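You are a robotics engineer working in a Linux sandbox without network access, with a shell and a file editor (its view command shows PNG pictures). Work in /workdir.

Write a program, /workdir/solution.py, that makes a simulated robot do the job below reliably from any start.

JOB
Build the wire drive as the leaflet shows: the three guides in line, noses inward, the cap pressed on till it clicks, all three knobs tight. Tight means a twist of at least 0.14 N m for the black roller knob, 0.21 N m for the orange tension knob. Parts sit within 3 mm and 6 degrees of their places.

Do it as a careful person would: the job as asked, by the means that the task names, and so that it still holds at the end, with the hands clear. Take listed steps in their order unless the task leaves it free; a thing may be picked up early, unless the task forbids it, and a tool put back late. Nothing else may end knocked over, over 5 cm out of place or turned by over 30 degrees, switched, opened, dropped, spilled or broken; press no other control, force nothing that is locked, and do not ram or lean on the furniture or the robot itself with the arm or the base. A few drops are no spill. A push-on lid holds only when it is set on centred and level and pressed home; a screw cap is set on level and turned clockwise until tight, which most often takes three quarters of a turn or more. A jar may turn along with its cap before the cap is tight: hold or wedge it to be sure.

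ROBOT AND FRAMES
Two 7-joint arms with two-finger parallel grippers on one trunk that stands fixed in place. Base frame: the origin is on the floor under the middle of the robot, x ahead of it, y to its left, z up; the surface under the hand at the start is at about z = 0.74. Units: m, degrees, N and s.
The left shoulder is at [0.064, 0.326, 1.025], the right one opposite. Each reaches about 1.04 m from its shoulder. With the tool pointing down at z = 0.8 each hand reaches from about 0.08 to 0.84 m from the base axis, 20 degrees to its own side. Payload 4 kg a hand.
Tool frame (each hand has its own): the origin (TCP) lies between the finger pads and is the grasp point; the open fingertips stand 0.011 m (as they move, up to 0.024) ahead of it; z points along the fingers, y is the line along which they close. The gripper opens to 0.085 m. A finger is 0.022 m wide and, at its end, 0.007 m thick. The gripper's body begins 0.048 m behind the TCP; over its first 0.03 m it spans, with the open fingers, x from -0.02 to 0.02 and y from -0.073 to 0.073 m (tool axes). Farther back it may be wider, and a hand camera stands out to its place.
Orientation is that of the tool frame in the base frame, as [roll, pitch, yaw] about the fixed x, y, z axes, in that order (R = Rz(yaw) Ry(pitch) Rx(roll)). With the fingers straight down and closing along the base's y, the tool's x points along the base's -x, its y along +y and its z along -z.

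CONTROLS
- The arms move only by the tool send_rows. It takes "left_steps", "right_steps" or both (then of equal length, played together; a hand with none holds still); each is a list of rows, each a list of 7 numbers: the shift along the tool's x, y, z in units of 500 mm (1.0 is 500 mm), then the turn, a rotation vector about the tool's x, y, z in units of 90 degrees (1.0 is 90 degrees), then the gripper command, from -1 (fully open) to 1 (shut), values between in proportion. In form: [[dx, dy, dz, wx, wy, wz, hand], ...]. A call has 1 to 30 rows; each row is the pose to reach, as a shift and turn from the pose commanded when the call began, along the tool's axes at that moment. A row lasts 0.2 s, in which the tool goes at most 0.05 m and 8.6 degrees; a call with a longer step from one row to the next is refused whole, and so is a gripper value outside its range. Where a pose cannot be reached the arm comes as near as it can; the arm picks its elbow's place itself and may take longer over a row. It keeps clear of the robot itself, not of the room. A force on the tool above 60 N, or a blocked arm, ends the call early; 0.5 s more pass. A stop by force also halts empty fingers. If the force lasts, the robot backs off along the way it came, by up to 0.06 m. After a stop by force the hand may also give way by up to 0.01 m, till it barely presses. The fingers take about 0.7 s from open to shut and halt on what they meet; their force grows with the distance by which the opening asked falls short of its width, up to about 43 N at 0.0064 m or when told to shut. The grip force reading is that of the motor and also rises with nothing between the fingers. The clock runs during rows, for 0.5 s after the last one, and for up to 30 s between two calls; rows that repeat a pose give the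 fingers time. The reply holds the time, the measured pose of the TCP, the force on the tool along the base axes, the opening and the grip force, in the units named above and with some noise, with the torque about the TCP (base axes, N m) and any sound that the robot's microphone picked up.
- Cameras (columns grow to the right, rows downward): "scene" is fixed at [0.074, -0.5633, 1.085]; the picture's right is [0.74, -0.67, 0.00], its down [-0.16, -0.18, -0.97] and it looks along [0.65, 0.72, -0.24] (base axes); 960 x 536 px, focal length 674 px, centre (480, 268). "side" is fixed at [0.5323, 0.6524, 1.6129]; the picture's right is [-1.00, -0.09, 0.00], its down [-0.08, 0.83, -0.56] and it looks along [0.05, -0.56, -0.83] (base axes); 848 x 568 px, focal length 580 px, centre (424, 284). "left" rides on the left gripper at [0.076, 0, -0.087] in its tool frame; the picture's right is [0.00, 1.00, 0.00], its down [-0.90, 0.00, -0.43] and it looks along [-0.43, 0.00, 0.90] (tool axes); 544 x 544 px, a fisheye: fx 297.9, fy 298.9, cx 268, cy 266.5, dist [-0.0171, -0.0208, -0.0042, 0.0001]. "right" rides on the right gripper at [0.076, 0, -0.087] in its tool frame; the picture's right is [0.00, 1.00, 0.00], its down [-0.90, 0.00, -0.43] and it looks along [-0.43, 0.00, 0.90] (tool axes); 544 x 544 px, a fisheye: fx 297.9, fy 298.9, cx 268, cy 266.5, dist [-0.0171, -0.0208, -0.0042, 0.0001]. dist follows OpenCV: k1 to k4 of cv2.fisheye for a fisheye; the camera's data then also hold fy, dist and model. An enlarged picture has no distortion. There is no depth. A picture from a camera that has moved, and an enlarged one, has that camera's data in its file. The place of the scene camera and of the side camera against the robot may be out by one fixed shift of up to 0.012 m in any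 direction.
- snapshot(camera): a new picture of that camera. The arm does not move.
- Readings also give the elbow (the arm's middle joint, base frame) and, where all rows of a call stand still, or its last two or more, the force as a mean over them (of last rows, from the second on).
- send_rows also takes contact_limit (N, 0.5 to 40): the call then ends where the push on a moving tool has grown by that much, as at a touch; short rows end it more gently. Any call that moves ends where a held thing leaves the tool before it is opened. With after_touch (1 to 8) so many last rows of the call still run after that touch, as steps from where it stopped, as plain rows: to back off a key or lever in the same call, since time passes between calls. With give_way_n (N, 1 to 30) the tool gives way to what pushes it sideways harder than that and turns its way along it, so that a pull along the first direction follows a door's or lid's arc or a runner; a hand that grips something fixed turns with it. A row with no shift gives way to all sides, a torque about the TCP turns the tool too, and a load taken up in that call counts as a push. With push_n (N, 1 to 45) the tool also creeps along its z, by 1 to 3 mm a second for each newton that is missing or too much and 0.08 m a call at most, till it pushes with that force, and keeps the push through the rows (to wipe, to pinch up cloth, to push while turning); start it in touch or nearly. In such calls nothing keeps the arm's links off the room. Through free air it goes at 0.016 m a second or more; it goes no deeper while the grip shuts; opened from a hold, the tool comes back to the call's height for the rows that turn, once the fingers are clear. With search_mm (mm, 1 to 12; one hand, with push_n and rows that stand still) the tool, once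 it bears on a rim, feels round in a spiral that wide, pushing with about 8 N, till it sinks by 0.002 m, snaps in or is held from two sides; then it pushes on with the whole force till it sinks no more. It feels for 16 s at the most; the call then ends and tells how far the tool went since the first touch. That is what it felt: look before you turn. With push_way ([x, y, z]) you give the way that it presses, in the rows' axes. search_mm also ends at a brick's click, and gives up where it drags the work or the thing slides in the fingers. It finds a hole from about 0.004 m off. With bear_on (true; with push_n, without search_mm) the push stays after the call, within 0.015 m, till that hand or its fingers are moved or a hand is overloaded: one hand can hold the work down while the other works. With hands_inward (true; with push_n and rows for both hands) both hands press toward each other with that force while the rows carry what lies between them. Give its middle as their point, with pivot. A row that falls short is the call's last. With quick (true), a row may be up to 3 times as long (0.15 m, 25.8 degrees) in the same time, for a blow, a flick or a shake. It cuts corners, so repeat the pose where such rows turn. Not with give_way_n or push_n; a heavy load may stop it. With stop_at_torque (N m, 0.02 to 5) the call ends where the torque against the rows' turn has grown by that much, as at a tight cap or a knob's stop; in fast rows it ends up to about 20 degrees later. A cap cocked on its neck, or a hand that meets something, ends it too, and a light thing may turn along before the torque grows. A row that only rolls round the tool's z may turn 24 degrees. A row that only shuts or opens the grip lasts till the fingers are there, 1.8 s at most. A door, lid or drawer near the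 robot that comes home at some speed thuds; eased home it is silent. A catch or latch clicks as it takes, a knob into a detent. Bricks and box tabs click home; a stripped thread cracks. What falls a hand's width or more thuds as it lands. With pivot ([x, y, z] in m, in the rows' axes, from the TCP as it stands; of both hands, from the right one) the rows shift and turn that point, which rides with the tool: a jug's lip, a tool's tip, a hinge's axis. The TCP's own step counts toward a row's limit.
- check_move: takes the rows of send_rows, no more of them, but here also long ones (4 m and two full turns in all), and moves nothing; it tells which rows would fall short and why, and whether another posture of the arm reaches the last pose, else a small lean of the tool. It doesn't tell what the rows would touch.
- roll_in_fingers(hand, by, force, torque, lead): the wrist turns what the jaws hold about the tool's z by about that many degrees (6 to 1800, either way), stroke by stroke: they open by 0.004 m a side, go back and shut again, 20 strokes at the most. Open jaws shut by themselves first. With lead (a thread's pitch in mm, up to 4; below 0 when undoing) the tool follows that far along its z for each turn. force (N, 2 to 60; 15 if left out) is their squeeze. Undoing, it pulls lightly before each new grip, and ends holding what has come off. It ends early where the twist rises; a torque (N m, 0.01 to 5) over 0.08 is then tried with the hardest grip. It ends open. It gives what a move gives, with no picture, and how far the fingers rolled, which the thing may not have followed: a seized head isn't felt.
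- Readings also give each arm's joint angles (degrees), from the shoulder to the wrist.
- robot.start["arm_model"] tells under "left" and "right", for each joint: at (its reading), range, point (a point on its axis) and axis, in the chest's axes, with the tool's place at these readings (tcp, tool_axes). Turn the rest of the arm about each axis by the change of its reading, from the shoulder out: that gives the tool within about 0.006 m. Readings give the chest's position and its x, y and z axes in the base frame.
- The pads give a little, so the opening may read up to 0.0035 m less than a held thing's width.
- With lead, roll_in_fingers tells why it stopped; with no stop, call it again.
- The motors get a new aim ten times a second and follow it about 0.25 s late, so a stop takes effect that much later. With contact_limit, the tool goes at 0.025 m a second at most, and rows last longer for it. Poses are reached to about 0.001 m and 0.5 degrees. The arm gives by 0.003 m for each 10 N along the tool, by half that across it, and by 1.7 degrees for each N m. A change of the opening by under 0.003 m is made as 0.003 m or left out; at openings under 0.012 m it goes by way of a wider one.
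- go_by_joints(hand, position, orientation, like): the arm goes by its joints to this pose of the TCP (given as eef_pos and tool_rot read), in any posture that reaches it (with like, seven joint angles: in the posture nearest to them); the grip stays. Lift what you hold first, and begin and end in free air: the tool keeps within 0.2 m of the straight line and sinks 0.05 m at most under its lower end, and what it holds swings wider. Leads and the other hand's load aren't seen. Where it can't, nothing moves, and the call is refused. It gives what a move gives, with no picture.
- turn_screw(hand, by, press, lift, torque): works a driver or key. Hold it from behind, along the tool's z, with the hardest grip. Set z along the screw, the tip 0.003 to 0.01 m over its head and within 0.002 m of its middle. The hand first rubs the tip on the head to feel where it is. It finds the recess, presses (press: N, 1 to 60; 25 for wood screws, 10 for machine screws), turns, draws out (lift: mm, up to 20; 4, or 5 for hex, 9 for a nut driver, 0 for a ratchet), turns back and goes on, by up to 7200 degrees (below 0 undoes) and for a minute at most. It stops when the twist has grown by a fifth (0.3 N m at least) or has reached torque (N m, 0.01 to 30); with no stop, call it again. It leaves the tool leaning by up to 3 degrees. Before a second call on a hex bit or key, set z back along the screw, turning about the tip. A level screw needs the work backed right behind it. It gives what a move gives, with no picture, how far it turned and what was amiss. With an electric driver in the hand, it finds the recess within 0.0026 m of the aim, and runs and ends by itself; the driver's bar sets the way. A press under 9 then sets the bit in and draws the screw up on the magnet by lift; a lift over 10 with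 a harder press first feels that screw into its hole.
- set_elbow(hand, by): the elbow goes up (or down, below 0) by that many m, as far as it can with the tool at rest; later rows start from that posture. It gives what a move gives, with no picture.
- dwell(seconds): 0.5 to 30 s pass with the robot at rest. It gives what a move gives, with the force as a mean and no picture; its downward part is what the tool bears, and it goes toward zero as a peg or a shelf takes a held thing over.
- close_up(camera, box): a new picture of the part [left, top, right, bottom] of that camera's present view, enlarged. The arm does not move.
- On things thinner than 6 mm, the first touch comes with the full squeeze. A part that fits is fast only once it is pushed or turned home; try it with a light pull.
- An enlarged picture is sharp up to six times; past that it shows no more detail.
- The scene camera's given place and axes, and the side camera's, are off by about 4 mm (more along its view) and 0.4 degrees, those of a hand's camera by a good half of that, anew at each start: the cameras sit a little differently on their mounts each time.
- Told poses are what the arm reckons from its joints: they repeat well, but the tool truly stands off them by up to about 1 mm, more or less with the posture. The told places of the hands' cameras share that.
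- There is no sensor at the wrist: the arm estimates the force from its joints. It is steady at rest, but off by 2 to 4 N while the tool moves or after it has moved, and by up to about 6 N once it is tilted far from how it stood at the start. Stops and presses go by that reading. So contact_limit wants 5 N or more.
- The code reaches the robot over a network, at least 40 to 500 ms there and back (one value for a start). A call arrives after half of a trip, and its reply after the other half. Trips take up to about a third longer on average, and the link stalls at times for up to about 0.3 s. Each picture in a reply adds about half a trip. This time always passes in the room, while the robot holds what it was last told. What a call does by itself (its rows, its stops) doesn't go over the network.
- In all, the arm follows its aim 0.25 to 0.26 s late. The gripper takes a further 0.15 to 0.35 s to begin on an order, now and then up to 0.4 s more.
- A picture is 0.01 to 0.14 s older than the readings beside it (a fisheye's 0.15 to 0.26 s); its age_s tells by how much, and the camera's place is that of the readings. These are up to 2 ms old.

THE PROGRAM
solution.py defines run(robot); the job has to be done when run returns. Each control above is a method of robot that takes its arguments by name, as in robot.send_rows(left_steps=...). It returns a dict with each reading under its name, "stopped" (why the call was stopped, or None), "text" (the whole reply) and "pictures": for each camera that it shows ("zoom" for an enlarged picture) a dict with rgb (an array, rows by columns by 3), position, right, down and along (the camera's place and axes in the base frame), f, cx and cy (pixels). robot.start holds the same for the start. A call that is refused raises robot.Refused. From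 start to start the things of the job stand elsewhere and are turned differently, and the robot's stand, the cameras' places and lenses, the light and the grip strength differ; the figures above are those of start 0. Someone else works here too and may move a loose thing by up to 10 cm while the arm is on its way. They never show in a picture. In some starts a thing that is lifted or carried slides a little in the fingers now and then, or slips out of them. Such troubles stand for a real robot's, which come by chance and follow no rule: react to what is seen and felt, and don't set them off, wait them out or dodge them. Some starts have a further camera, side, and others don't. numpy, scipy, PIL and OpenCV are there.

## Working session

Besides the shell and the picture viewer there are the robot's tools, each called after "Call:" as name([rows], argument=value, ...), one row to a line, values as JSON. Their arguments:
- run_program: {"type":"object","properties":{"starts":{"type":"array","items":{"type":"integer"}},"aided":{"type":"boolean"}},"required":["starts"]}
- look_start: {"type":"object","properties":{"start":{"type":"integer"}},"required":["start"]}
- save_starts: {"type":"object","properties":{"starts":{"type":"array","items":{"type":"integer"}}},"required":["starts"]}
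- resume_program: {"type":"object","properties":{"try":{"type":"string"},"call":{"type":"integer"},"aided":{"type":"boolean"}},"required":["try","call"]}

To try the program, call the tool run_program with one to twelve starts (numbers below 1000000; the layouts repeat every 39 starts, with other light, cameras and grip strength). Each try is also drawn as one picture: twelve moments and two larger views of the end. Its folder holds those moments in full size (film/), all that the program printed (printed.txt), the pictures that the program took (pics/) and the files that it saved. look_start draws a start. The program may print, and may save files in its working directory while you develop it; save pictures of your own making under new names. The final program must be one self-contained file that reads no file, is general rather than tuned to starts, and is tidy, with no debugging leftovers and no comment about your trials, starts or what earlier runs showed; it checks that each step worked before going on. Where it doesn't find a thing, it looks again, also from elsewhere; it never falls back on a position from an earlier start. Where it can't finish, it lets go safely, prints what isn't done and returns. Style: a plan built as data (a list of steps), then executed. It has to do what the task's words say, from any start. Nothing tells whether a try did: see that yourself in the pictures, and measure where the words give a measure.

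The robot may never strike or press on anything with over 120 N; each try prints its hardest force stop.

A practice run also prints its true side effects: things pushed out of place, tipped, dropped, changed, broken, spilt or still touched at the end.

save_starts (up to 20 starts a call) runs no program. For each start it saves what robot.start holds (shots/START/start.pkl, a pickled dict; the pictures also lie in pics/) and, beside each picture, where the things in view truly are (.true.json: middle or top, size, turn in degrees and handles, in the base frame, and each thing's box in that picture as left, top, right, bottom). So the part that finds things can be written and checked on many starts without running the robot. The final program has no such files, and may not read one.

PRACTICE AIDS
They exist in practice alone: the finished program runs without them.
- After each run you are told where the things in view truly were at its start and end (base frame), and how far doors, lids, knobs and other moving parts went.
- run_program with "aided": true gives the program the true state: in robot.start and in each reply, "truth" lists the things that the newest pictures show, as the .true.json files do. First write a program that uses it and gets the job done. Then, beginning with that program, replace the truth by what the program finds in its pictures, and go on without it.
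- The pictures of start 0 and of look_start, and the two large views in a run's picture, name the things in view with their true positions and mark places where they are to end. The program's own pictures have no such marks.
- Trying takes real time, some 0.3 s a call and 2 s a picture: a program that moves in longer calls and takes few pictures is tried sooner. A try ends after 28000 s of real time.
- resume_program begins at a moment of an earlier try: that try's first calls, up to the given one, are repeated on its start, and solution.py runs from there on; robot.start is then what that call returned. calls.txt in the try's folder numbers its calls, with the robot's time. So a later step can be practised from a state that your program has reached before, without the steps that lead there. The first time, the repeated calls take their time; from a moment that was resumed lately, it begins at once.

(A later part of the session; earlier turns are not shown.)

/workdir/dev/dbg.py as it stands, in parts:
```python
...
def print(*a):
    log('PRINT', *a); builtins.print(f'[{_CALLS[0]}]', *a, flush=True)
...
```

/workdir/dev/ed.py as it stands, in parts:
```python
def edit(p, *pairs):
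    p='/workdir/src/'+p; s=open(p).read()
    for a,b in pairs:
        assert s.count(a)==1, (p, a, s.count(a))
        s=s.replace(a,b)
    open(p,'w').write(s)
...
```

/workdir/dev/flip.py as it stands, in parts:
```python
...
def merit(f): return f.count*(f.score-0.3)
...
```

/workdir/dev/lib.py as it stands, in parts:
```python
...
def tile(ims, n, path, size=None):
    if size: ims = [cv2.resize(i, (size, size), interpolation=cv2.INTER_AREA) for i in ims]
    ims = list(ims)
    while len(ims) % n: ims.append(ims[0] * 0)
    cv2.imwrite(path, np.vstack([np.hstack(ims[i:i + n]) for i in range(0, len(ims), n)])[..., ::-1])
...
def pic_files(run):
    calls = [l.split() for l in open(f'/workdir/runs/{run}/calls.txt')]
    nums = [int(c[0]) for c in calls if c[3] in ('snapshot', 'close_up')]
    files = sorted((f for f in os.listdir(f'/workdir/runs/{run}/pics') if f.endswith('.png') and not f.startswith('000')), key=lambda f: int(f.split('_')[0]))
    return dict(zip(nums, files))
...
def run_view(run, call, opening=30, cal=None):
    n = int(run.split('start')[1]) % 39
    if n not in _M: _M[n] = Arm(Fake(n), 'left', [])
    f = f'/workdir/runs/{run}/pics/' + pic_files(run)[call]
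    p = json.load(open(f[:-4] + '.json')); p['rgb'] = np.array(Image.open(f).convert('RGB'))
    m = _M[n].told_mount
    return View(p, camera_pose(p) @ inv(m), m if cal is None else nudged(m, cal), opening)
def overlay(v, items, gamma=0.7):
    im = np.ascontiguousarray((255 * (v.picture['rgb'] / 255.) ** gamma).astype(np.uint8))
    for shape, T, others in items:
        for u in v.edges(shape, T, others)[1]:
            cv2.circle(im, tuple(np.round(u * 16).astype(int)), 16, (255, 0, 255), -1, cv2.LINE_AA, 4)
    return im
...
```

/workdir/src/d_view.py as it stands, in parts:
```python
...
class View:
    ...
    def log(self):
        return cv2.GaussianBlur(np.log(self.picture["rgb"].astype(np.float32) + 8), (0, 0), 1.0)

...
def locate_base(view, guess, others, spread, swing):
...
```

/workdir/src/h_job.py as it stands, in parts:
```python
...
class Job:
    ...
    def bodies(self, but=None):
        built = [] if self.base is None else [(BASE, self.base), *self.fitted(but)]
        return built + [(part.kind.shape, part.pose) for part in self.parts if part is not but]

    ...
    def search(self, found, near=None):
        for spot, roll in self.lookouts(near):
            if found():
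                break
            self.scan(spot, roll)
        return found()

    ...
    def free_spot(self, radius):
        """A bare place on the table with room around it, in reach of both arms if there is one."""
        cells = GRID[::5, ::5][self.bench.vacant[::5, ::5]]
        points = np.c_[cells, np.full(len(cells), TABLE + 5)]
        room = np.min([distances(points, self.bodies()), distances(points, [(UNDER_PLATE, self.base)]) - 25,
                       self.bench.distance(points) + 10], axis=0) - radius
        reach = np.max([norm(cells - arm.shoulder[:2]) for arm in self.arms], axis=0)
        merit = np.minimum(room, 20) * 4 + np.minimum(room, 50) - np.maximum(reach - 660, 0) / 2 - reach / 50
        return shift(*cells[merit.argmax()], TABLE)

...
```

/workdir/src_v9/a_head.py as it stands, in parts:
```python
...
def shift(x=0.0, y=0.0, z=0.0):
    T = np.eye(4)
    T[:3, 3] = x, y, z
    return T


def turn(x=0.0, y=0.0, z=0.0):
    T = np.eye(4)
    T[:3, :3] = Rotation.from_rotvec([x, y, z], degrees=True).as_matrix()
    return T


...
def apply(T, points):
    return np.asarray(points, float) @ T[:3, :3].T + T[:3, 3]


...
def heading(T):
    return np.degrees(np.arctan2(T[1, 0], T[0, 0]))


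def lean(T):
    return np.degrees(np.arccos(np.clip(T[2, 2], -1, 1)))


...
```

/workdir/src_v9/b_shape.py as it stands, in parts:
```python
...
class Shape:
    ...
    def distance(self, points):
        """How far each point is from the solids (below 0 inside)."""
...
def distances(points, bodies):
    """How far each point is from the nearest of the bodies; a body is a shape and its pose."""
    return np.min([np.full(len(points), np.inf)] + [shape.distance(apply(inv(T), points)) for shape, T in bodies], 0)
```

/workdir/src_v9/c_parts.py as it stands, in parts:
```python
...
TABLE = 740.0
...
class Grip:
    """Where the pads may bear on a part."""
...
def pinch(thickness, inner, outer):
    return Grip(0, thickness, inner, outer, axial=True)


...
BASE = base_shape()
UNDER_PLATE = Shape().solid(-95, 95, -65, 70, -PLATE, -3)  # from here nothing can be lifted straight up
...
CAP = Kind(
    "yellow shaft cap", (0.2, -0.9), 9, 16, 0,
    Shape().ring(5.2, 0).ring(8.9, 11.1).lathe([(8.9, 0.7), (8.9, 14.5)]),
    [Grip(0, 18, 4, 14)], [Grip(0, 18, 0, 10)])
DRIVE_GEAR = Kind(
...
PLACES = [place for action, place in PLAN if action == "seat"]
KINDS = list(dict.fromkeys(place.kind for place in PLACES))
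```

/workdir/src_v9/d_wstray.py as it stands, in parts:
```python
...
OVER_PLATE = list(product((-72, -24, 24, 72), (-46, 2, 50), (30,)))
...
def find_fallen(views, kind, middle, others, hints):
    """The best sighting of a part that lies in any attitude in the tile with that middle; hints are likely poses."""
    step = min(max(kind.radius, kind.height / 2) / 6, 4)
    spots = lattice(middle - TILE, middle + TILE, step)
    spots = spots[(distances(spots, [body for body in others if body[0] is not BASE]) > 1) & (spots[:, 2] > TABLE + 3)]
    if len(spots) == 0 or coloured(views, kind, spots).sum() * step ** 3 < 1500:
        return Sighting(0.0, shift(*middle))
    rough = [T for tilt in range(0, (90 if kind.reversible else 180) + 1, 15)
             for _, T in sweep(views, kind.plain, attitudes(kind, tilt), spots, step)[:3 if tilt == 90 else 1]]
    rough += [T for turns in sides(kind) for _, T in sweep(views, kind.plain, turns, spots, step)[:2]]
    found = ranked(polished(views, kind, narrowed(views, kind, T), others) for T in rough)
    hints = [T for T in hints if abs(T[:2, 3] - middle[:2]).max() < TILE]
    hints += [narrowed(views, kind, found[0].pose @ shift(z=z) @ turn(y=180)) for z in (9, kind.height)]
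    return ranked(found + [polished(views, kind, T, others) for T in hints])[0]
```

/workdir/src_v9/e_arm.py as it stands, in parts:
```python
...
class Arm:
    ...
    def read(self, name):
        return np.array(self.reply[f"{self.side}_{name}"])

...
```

```bash
cd /workdir && grep -n "TAKE brass outlet" -A400 runs/033_start331/log.txt | grep -v "identify\|SCAN" | head -90 | cut -c1-230
```

```text
270:[554 1119s] TAKE brass outlet guide [ 733.61 -173.9 ] 0.92 right 0 Grip(heading=90, width=18, low=14, high=32, x=0.0, y=0.0, axial=False) rolls 36.63 -50.52
271-[558 1125s]   take brass outlet guide 0.83 181 [ 2.89 -1.69 -0.    0.    0.   -3.13] depth 1.7 v0558_take
272-[560 1129s]   move {'contact_limit': 8} [-0.21 -0.81 -1.11 -0.22  0.21  0.06] [ 2.5 -0.6  0.8] 
273-[562 1132s]   grasped 17.9 18
274-[563 1132s]   take brass outlet guide 0.69 141 [-0.03  0.04 -0.   -0.    0.    0.1 ] depth -0.07 v0563_take
275-[563 1132s]   gripped 17.9 28.5 [ 0.12  0.25  0.29 -0.3   0.17 -0.1 ] ('true', array([-11.19,  -0.9 ,  22.39]), 0)
276-[563 1132s] SET DOWN [440.     0.   778.11]
277-[567 1142s]   move {'contact_limit': 8} [ 0.    0.3   2.09  0.21  0.06 -0.46] [ 1.7 -0.1  6.3] 
278:[569 1145s] TAKE brass outlet guide [439.98   0.49] 0.86 left 0 Grip(heading=90, width=18, low=14, high=32, x=0.0, y=0.0, axial=False) rolls 31.03 4.47
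279-[577 1160s]   take brass outlet guide 0.82 148 [-3.42  0.81 -0.    0.    0.   -0.53] depth 1.82 v0577_take
280-[579 1164s]   move {'contact_limit': 8} [ 0.34  0.2  -0.61 -0.13 -0.18 -0.07] [-0.4  0.3 -0.1] 
281-[585 1170s]   grasped 17.9 18
282-[586 1170s]   take brass outlet guide 0.82 143 [ 0.16 -0.09 -0.    0.    0.   -0.37] depth 4.05 v0586_take
283-[586 1170s]   gripped 17.9 28.9 [ 0.33 -0.17 -0.11  0.17  0.23  0.37] ('true', array([-9.03,  0.5 , 21.97]), 0)
284-[587 1172s] LOST brass outlet guide [436.9   0.9 778. ] 6 base [624.23 183.66]
285-[587 1172s]   call send_rows heard None stopped in row 6 (left hand): the held thing left the tool; the commanded pose is now the measured one {} [437.    0.9 911.6] [ 38.2  32.8  -4.4  87.5   2.8  59.5 -32.8] [-0.1 -0.6 -1.8]
286-[587 1172s] PRINT seat the brass outlet guide: the left hand was stopped in row 6 (left hand): the held thing left the tool; the commanded pose is now the measured one
287-[587 1172s] FREE HAND [437.    0.9 911.6] 0.0 brass outlet guide
288-[588 1173s]   call send_rows heard thud None {} [436.7   1.2 923.6] [ 38.2  32.   -4.5  86.3   2.7  61.5 -32.7] [ 0.7  1.3 -1.8]
289-[588 1173s]   move {'contact_limit': 15} [-0.3   0.3   0.    0.12  0.08  0.  ] [ 0.7  1.3 -1.8] 
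290-[590 1176s] HUNT brass outlet guide [array([436.7,   1.2, 923.6]), array([439.98,   0.49, 740.  ])]
291-[594 1180s] FELL [('brass outlet guide', array([297., -38.,   9.]), 90)]
295-[599 1190s] FELL [('brass outlet guide', array([297., -38.,   9.]), 90)]
308-[639 1261s] EXAMINED brass outlet guide 1 0.0 lean 0.0 [600.59 279.4  766.  ] TRUE [(639, [297, -38, 9], 90)]
311-[650 1281s]   call go_by_joints heard None None {} [330.2 478.7 999.9] [-24.    3.2   5.4 112.4  -0.4  64.3 -89.8] [0.3 0.3 0.3]
317-[662 1314s]   call go_by_joints heard None None {} [570.4 296.2 999.9] [  3.2  29.7  -0.9  75.2   0.7  75.2 110.8] [-1.   1.2 -0.2]
318-[668 1324s] EXAMINED brass outlet guide 1 0.0 lean 0.0 [566.97 282.92 766.  ] TRUE [(668, [297, -38, 9], 90)]
319-[670 1330s]   call go_by_joints heard None None {} [ 569.6  268.3 1000.3] [   7.6   29.8    1.6   74.9   -1.    75.4 -110.6] [-0.5 -0.7  0. ]
320-[679 1342s] EXAMINED brass outlet guide 1 0.0 lean 0.0 [635.64 269.86 766.  ] TRUE [(679, [297, -38, 9], 90)]
321-[681 1348s]   call go_by_joints heard None None {} [ 640.5  282.  1000.2] [  4.5  40.   -0.2  56.7   0.3  83.3 111.3] [ 0.6  1.4 -0.1]
330-[715 1409s] EXAMINED brass outlet guide 1 0.0 lean 0.0 [651.35 264.54 766.  ] TRUE [(715, [297, -38, 9], 90)]
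331-[717 1415s]   call go_by_joints heard None None {} [ 652.9  250.5 1000.2] [   8.    42.7    1.3   51.7   -0.8   85.8 -110.3] [-0.7 -1.1  0.2]
337-[731 1446s]   call go_by_joints heard None None {} [624.2 293.7 999.8] [  3.4  37.4  -0.2  61.6   0.1  81.1 111.3] [-0.5 -0.7 -1.4]
338-[737 1456s] EXAMINED brass outlet guide 1 0.0 lean 0.0 [620.55 281.16 766.  ] TRUE [(737, [297, -38, 9], 90)]
339-[739 1461s]   call go_by_joints heard None None {} [ 622.4  267.9 1000. ] [   7.    37.4    1.7   61.6   -1.1   81.1 -110.6] [-1.1  0.6 -1.1]
345-[757 1494s]   call go_by_joints heard None None {} [ 525.8  290.3 1000. ] [  5.2  23.8   0.5  84.8   0.1  71.5 111.8] [-0.1 -0.6 -0.6]
346-[764 1505s] EXAMINED brass outlet guide 1 0.0 lean 0.0 [520.86 277.28 766.  ] TRUE [(764, [297, -38, 9], 90)]
347-[766 1510s]   call go_by_joints heard None None {} [523.3 262.8 999.5] [   8.9   23.9    1.5   84.6   -0.9   71.6 -110.6] [-0.9  0.9 -0.7]
400-[888 1760s] EXAMINED brass outlet guide 1 0.0 lean 0.0 [516.59 248.05 766.  ] TRUE [(888, [297, -38, 9], 90)]
401-[890 1766s]   call go_by_joints heard None None {} [522.  260.4 999.8] [  8.   23.8  -0.8  85.    0.6  71.3 111.7] [-0.6  0.  -1. ]
402-[900 1779s] EXAMINED brass outlet guide 1 0.0 lean 0.0 [547.84 282.27 766.  ] TRUE [(900, [297, -38, 9], 90)]
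403-[902 1785s]   call go_by_joints heard None None {} [ 549.6  267.6 1000.4] [   8.    27.2    1.5   79.3   -0.7   73.6 -111. ] [ 0.4 -0.1 -1.2]
418-[969 1899s] EXAMINED brass outlet guide 1 0.0 lean 0.0 [512.77 295.79 766.  ] TRUE [(969, [297, -38, 9], 90)]
423-[1024 1939s]   fallen? brass outlet guide [545.62 150.21 846.53] 0.32 lean 75.61 [576.63 136.66 835.43] f1024_545_150 33 s
424-[1024 1939s]   fallen? brass outlet guide [592.95 142.25 846.49] 0.25 lean 39.88 [582.42 136.95 836.73] f1024_592_142 31 s
425-[1024 1939s]   fallen? brass outlet guide [600.91 189.59 846.51] 0.19 lean 85.66 [611.14 166.13 867.67] f1024_600_189 30 s
426-[1024 1939s]   fallen? brass outlet guide [640.29 134.3  846.46] 0.22 lean 51.73 [618.68 147.01 868.97] f1024_640_134 29 s
427-[1024 1939s]   fallen? brass outlet guide [648.25 181.63 846.48] 0.21 lean 90.06 [633.03 151.81 865.99] f1024_648_181 30 s
428-[1024 1939s] EXAMINED brass outlet guide 12 0.32 lean 75.61 [576.63 136.66 835.43] TRUE [(1024, [297, -38, 9], 90)]
429-[1024 1939s] HUNTED brass outlet guide 75.61 [576.63 136.66 835.43] TRUE [(1024, [297, -38, 9], 90)]
430-[1024 1939s] RESCUE brass outlet guide 8 14.32 right Grip(heading=90, width=18, low=0, high=18, x=0.0, y=0.0, axial=False) -120 slants 44.55 60.0 [ 62.11  55.27   0.    73.82 -57.01  53.96  73.5 ] [  46.05   68.37    0.     72
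431-[1033 1993s]   move {'contact_limit': 8} [ 0.81 -0.49  0.19  0.13  0.19  0.01] [1.3 0.7 0. ] 
432-[1037 1997s] PRINT seat the brass outlet guide: the fingers did not close on it as they should
433-[1037 1997s] FREE HAND [547.  142.3 845.7] 0.0 None
434-[1039 2001s] HUNT brass outlet guide [array([560.85, 139.09, 833.28])]
435-[1045 2013s]   call go_by_joints heard None None {} [ 331.1  477.4 1000.2] [-19.7   3.2   9.3 112.3  -0.2  64.7 -89.8] [ 1.2  1.2 -0.2]
438-[1093 2044s]   fallen? brass outlet guide [545.62 150.21 846.53] 0.29 lean 90.97 [580.11 137.19 839.77] f1093_545_150 34 s
439-[1093 2044s]   fallen? brass outlet guide [592.95 142.25 846.49] 0.27 lean 32.13 [578.73 137.57 839.91] f1093_592_142 30 s
440-[1093 2044s]   fallen? brass outlet guide [600.91 189.59 846.51] 0.19 lean 19.69 [613.03 169.51 861.19] f1093_600_189 25 s
441-[1093 2044s]   fallen? brass outlet guide [640.29 134.3  846.46] 0.23 lean 128.02 [616.87 147.43 873.49] f1093_640_134 24 s
442-[1093 2044s]   fallen? brass outlet guide [648.25 181.63 846.48] 0.22 lean 16.48 [618.7  178.12 860.27] f1093_648_181 25 s
443-[1093 2044s] EXAMINED brass outlet guide 12 0.23 lean 128.02 [616.87 147.43 873.49] TRUE [(1093, [297, -38, 9], 90)]
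451-[1119 2125s] EXAMINED brass outlet guide 1 0.0 lean 0.0 [594.32 279.41 766.  ] TRUE [(1119, [297, -38, 9], 90)]
452-[1121 2131s]   call go_by_joints heard None None {} [ 599.   292.6 1000.2] [  4.5  33.6   1.1  68.4  -0.5  78.  111.7] [ 0.5 -0.5  0. ]
459-[1143 2179s] EXAMINED brass outlet guide 1 0.0 lean 0.0 [612.92 276.18 766.  ] TRUE [(1143, [297, -38, 9], 90)]
460-[1145 2185s]   call go_by_joints heard None None {} [ 615.2  262.2 1000.4] [   7.7   36.4    1.7   63.4   -0.9   80.3 -110.8] [-0.3  0.3 -1.6]
461-[1154 2197s] EXAMINED brass outlet guide 1 0.0 lean 0.0 [633.48 269.37 766.  ] TRUE [(1154, [297, -38, 9], 90)]
462-[1156 2203s]   call go_by_joints heard None None {} [ 637.6  283.  1000.9] [  4.5  39.5  -0.1  57.6   0.2  82.9 111.4] [-0.9  0.5 -0.9]
469-[1178 2245s] EXAMINED brass outlet guide 1 0.0 lean 0.0 [652.07 265.32 766.  ] TRUE [(1178, [297, -38, 9], 90)]
470-[1180 2250s]   call go_by_joints heard None None {} [ 653.9  250.9 1000.4] [   8.3   42.9    2.1   51.2   -1.4   86.1 -110.1] [ 0.9  0.1 -1.2]
488-[1231 2344s] EXAMINED brass outlet guide 1 0.0 lean 0.0 [524.31 278.11 766.  ] TRUE [(1231, [297, -38, 9], 90)]
489-[1233 2350s]   call go_by_joints heard None None {} [ 529.6  290.7 1000.1] [  4.9  24.2   0.3  84.1   0.   71.7 112.1] [ 1.4  0.  -1.3]
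505-[1259 2406s]   call go_by_joints heard None None {} [ 480.6  133.4 1000.6] [  25.5   23.3    1.    85.5   -0.5   71.2 -118.6] [ 0.7  0.  -2.5]
541-[1333 2573s] EXAMINED brass outlet guide 1 0.0 lean 0.0 [539.13 275.12 766.  ] TRUE [(1333, [297, -38, 9], 90)]
542-[1342 2585s] EXAMINED brass outlet guide 1 0.0 lean 0.0 [566.23 281.89 766.  ] TRUE [(1342, [297, -38, 9], 90)]
563-[1402 2686s] PRINT Stopped: the brass outlet guide is not to be seen.
564-[1402 2686s] FREE HAND [ 431.6 -243.7  999.7] 85.1 None
565-[1403 2689s] FREE HAND [ 431.6 -243.6  999.8] 85.1 None
566-[1408 2695s] PRINT Not done: seat the brass outlet guide, seat the red pressure bridge, seat the orange tension knob, screw the orange tension knob.
```

```bash
cd /workdir && cat > /tmp/e.py <<'EOF'
exec(open('/workdir/dev/ed.py').read())
edit('d_wstray.py', ('''coloured(views, kind, spots).sum() * step ** 3 < 1500:''', '''coloured(views, kind, spots[::3]).sum() * step ** 3 < 500:'''))
edit('h_job.py', ('''        """A bare place on the table with room around it, in reach of both arms if there is one."""''',
'''        """A bare place with room around it, well inside the table, and in reach of both arms if there is one."""'''),
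('''        room = np.min([distances(points, self.bodies()), distances(points, [(UNDER_PLATE, self.base)]) - 25,
                       self.bench.distance(points) + 10], axis=0) - radius
''', '''        inside = self.bench.distance(points)
        room = np.min([distances(points, self.bodies()), distances(points, [(UNDER_PLATE, self.base)]) - 25,
                       inside + 10], axis=0) - radius
'''),
('''        return shift(*cells[merit.argmax()], TABLE)''', '''        return shift(*cells[np.argmax(merit + np.minimum(inside, 220) / 15)], TABLE)'''))
EOF
python3 /tmp/e.py; cat > dev/ff.py <<'EOF'
exec(open('/workdir/dev/lib.py').read())
run='033_start313'
pf=pic_files(run); calls=[c for c in sorted(pf) if 162<c<=204]
print(len(calls))
views=[run_view(run,c,85) for c in calls]
views=list(zip(views[:12],views[12:24],views[24:]))
base=shift(589.43,65.19,818)@turn(z=-9)
base=locate_base(views[5][1],base,[],6,3).pose; print(base[:3,3],heading(base))
others=[(BASE,base)]+[(p.kind.shape,base@p.seat) for p in PLACES[:2]]
for m,v in zip(apply(base,OVER_PLATE),views):
    t=time.time(); s=find_fallen(v,CAP,m,others,[]); print('cap',m,round(s.score,2),apply(s.pose,CAP.centre),round(lean(s.pose)),round(time.time()-t,1),flush=True)
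coloured=lambda views,kind,points: np.ones(len(points),bool)
for kind in KINDS:
    t=time.time(); s=find_fallen(views[4],kind,apply(base,OVER_PLATE)[4],others,[base]); print(kind.name,round(s.score,2),round(time.time()-t,1),flush=True)
EOF
OMP_NUM_THREADS=1 timeout 560 python3 dev/ff.py
```

```text
36
[589.61  63.96 816.67] -9.130629444033891
cap [511.21  29.78 846.42] 0.36 [540.31  17.23 826.84] 104 5.0
cap [518.82  77.17 846.73] 0.0 [518.82  77.17 854.73] 0 0.1
cap [526.44 124.56 847.03] 0.0 [526.44 124.56 855.03] 0 0.1
cap [558.6   22.16 846.39] 0.34 [553.74  13.2  821.5 ] 85 4.3
cap [566.22  69.56 846.7 ] 0.38 [571.12  60.26 825.09] 17 5.4
cap [573.83 116.95 847.  ] 0.0 [573.83 116.95 855.  ] 0 0.1
cap [605.99  14.55 846.36] 0.26 [599.29  -9.39 819.09] 76 5.2
cap [613.61  61.94 846.66] 0.25 [642.73  58.67 833.41] 71 5.2
cap [621.22 109.33 846.97] 0.0 [621.22 109.33 854.97] 0 0.1
cap [653.38   6.93 846.33] 0.0 [653.38   6.93 854.33] 0 0.1
cap [661.    54.32 846.63] 0.0 [661.    54.32 854.63] 0 0.1
cap [668.62 101.71 846.94] 0.0 [668.62 101.71 854.94] 0 0.1
brass pinion 0.16 3.7
white centre guide 0.32 11.9
yellow shaft cap 0.38 4.7
black drive gear 0.19 7.7
grooved feed roller 0.17 3.2
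black roller knob 0.15 9.6
geared pressure roller 0.13 7.9
blue inlet guide 0.25 22.5
brass outlet guide 0.25 22.2
red pressure bridge 0.16 35.7
orange tension knob 0.18 6.9
```

```bash
cd /workdir && cat > dev/ff2.py <<'EOF'
exec(open('/workdir/dev/lib.py').read())
run='033_start313'
print([l for l in open('/workdir/runs/033_start313/log.txt') if 'CAL' in l])
cal=[float(x) for x in re.search(r'\[(.*)\]',[l for l in open('/workdir/runs/033_start313/log.txt') if 'CAL left' in l][0].split('left')[1])[1].split()]
pf=pic_files(run); calls=[c for c in sorted(pf) if 162<c<=204]
views=[run_view(run,c,85,np.array(cal)) for c in calls]
views=list(zip(views[:12],views[12:24],views[24:]))
base=shift(589.43,65.19,818)@turn(z=-9.1)
others=[(BASE,base)]+[(p.kind.shape,base@p.seat) for p in PLACES[:2]]
ims=[]
for i in (4,0):
    s=find_fallen(views[i],CAP,apply(base,OVER_PLATE)[i],others,[]); print('cap',round(s.score,2),apply(s.pose,CAP.centre),round(lean(s.pose)))
    ims+=[overlay(v,[(CAP.shape,s.pose,others)]) for v in views[i]]
tile(ims,3,'/tmp/f.png',500)
EOF
OMP_NUM_THREADS=1 python3 dev/ff2.py
```

```text
['[77 142s] CAL right [-1.25 -0.34  1.03  0.04 -0.07  0.08]\n', '[94 172s] CAL left [-0.23 -2.34 -1.69 -0.23  0.03  0.02]\n']
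cap 0.48 [571.16  59.56 826.37] 87
cap 0.29 [537.64  19.04 827.46] 104
```

View /tmp/f.png

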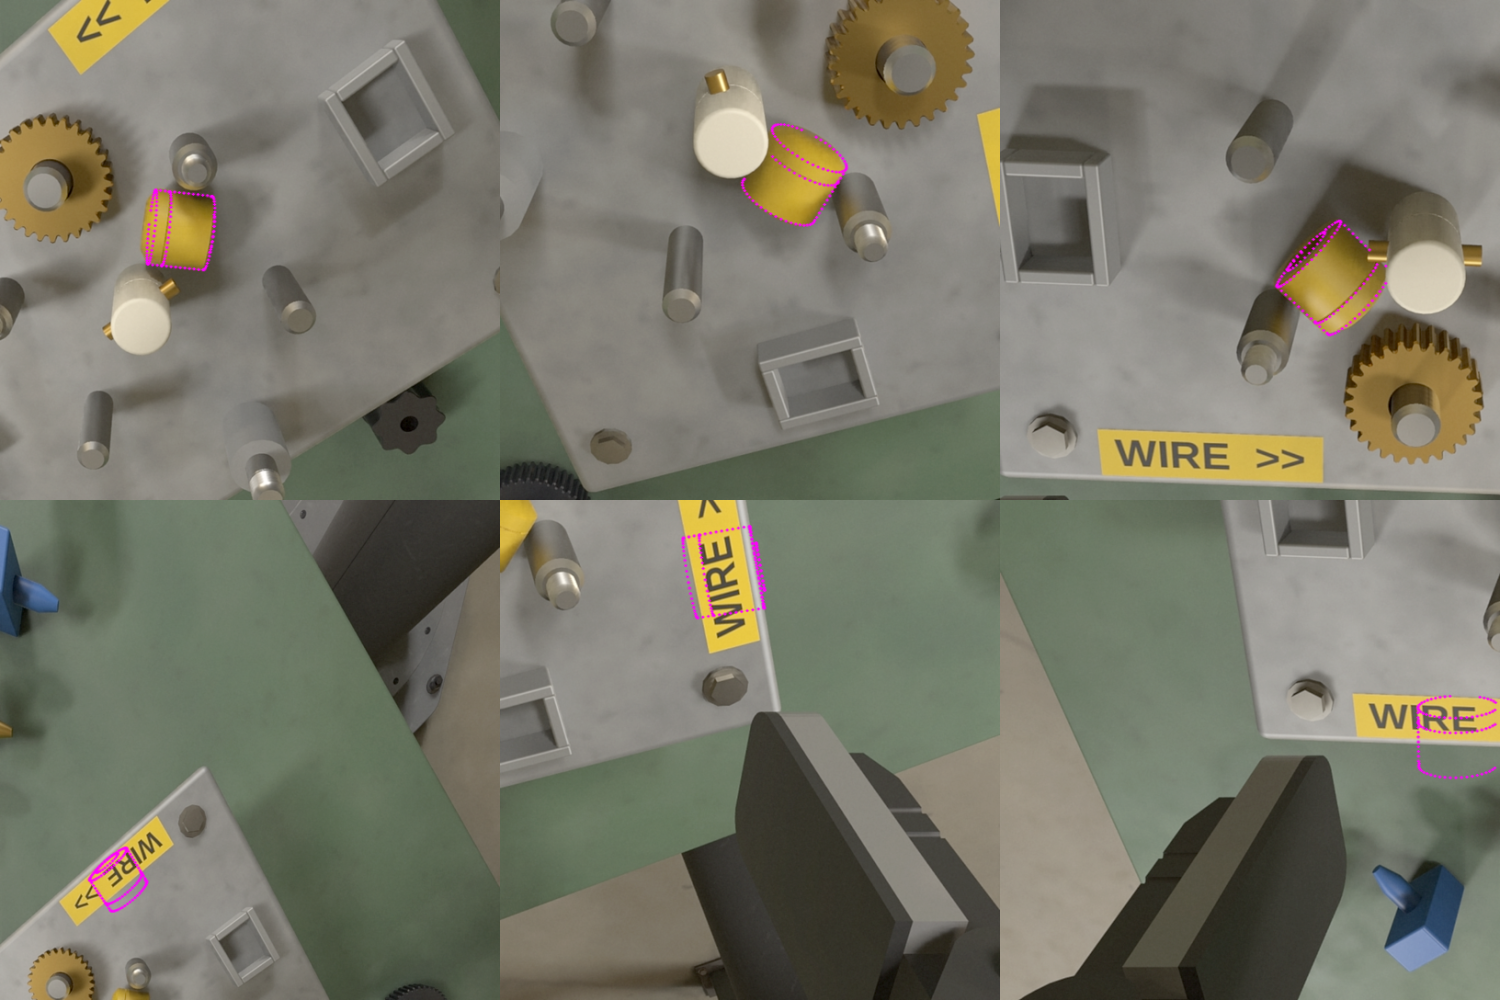

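```bash
cd /workdir && cat > /tmp/e.py <<'EOF'
exec(open('/workdir/dev/ed.py').read())
edit('c_parts.py', ('''[Grip(0, 18, 4, 14)], [Grip(0, 18, 0, 10)])''', '''[Grip(0, 18, 4, 14)], [Grip(0, 18, 0, 10), pinch(16, -6, 6)])'''))
EOF
python3 /tmp/e.py; ./build.sh dev/dbg.py
```

```text
(no output)
```

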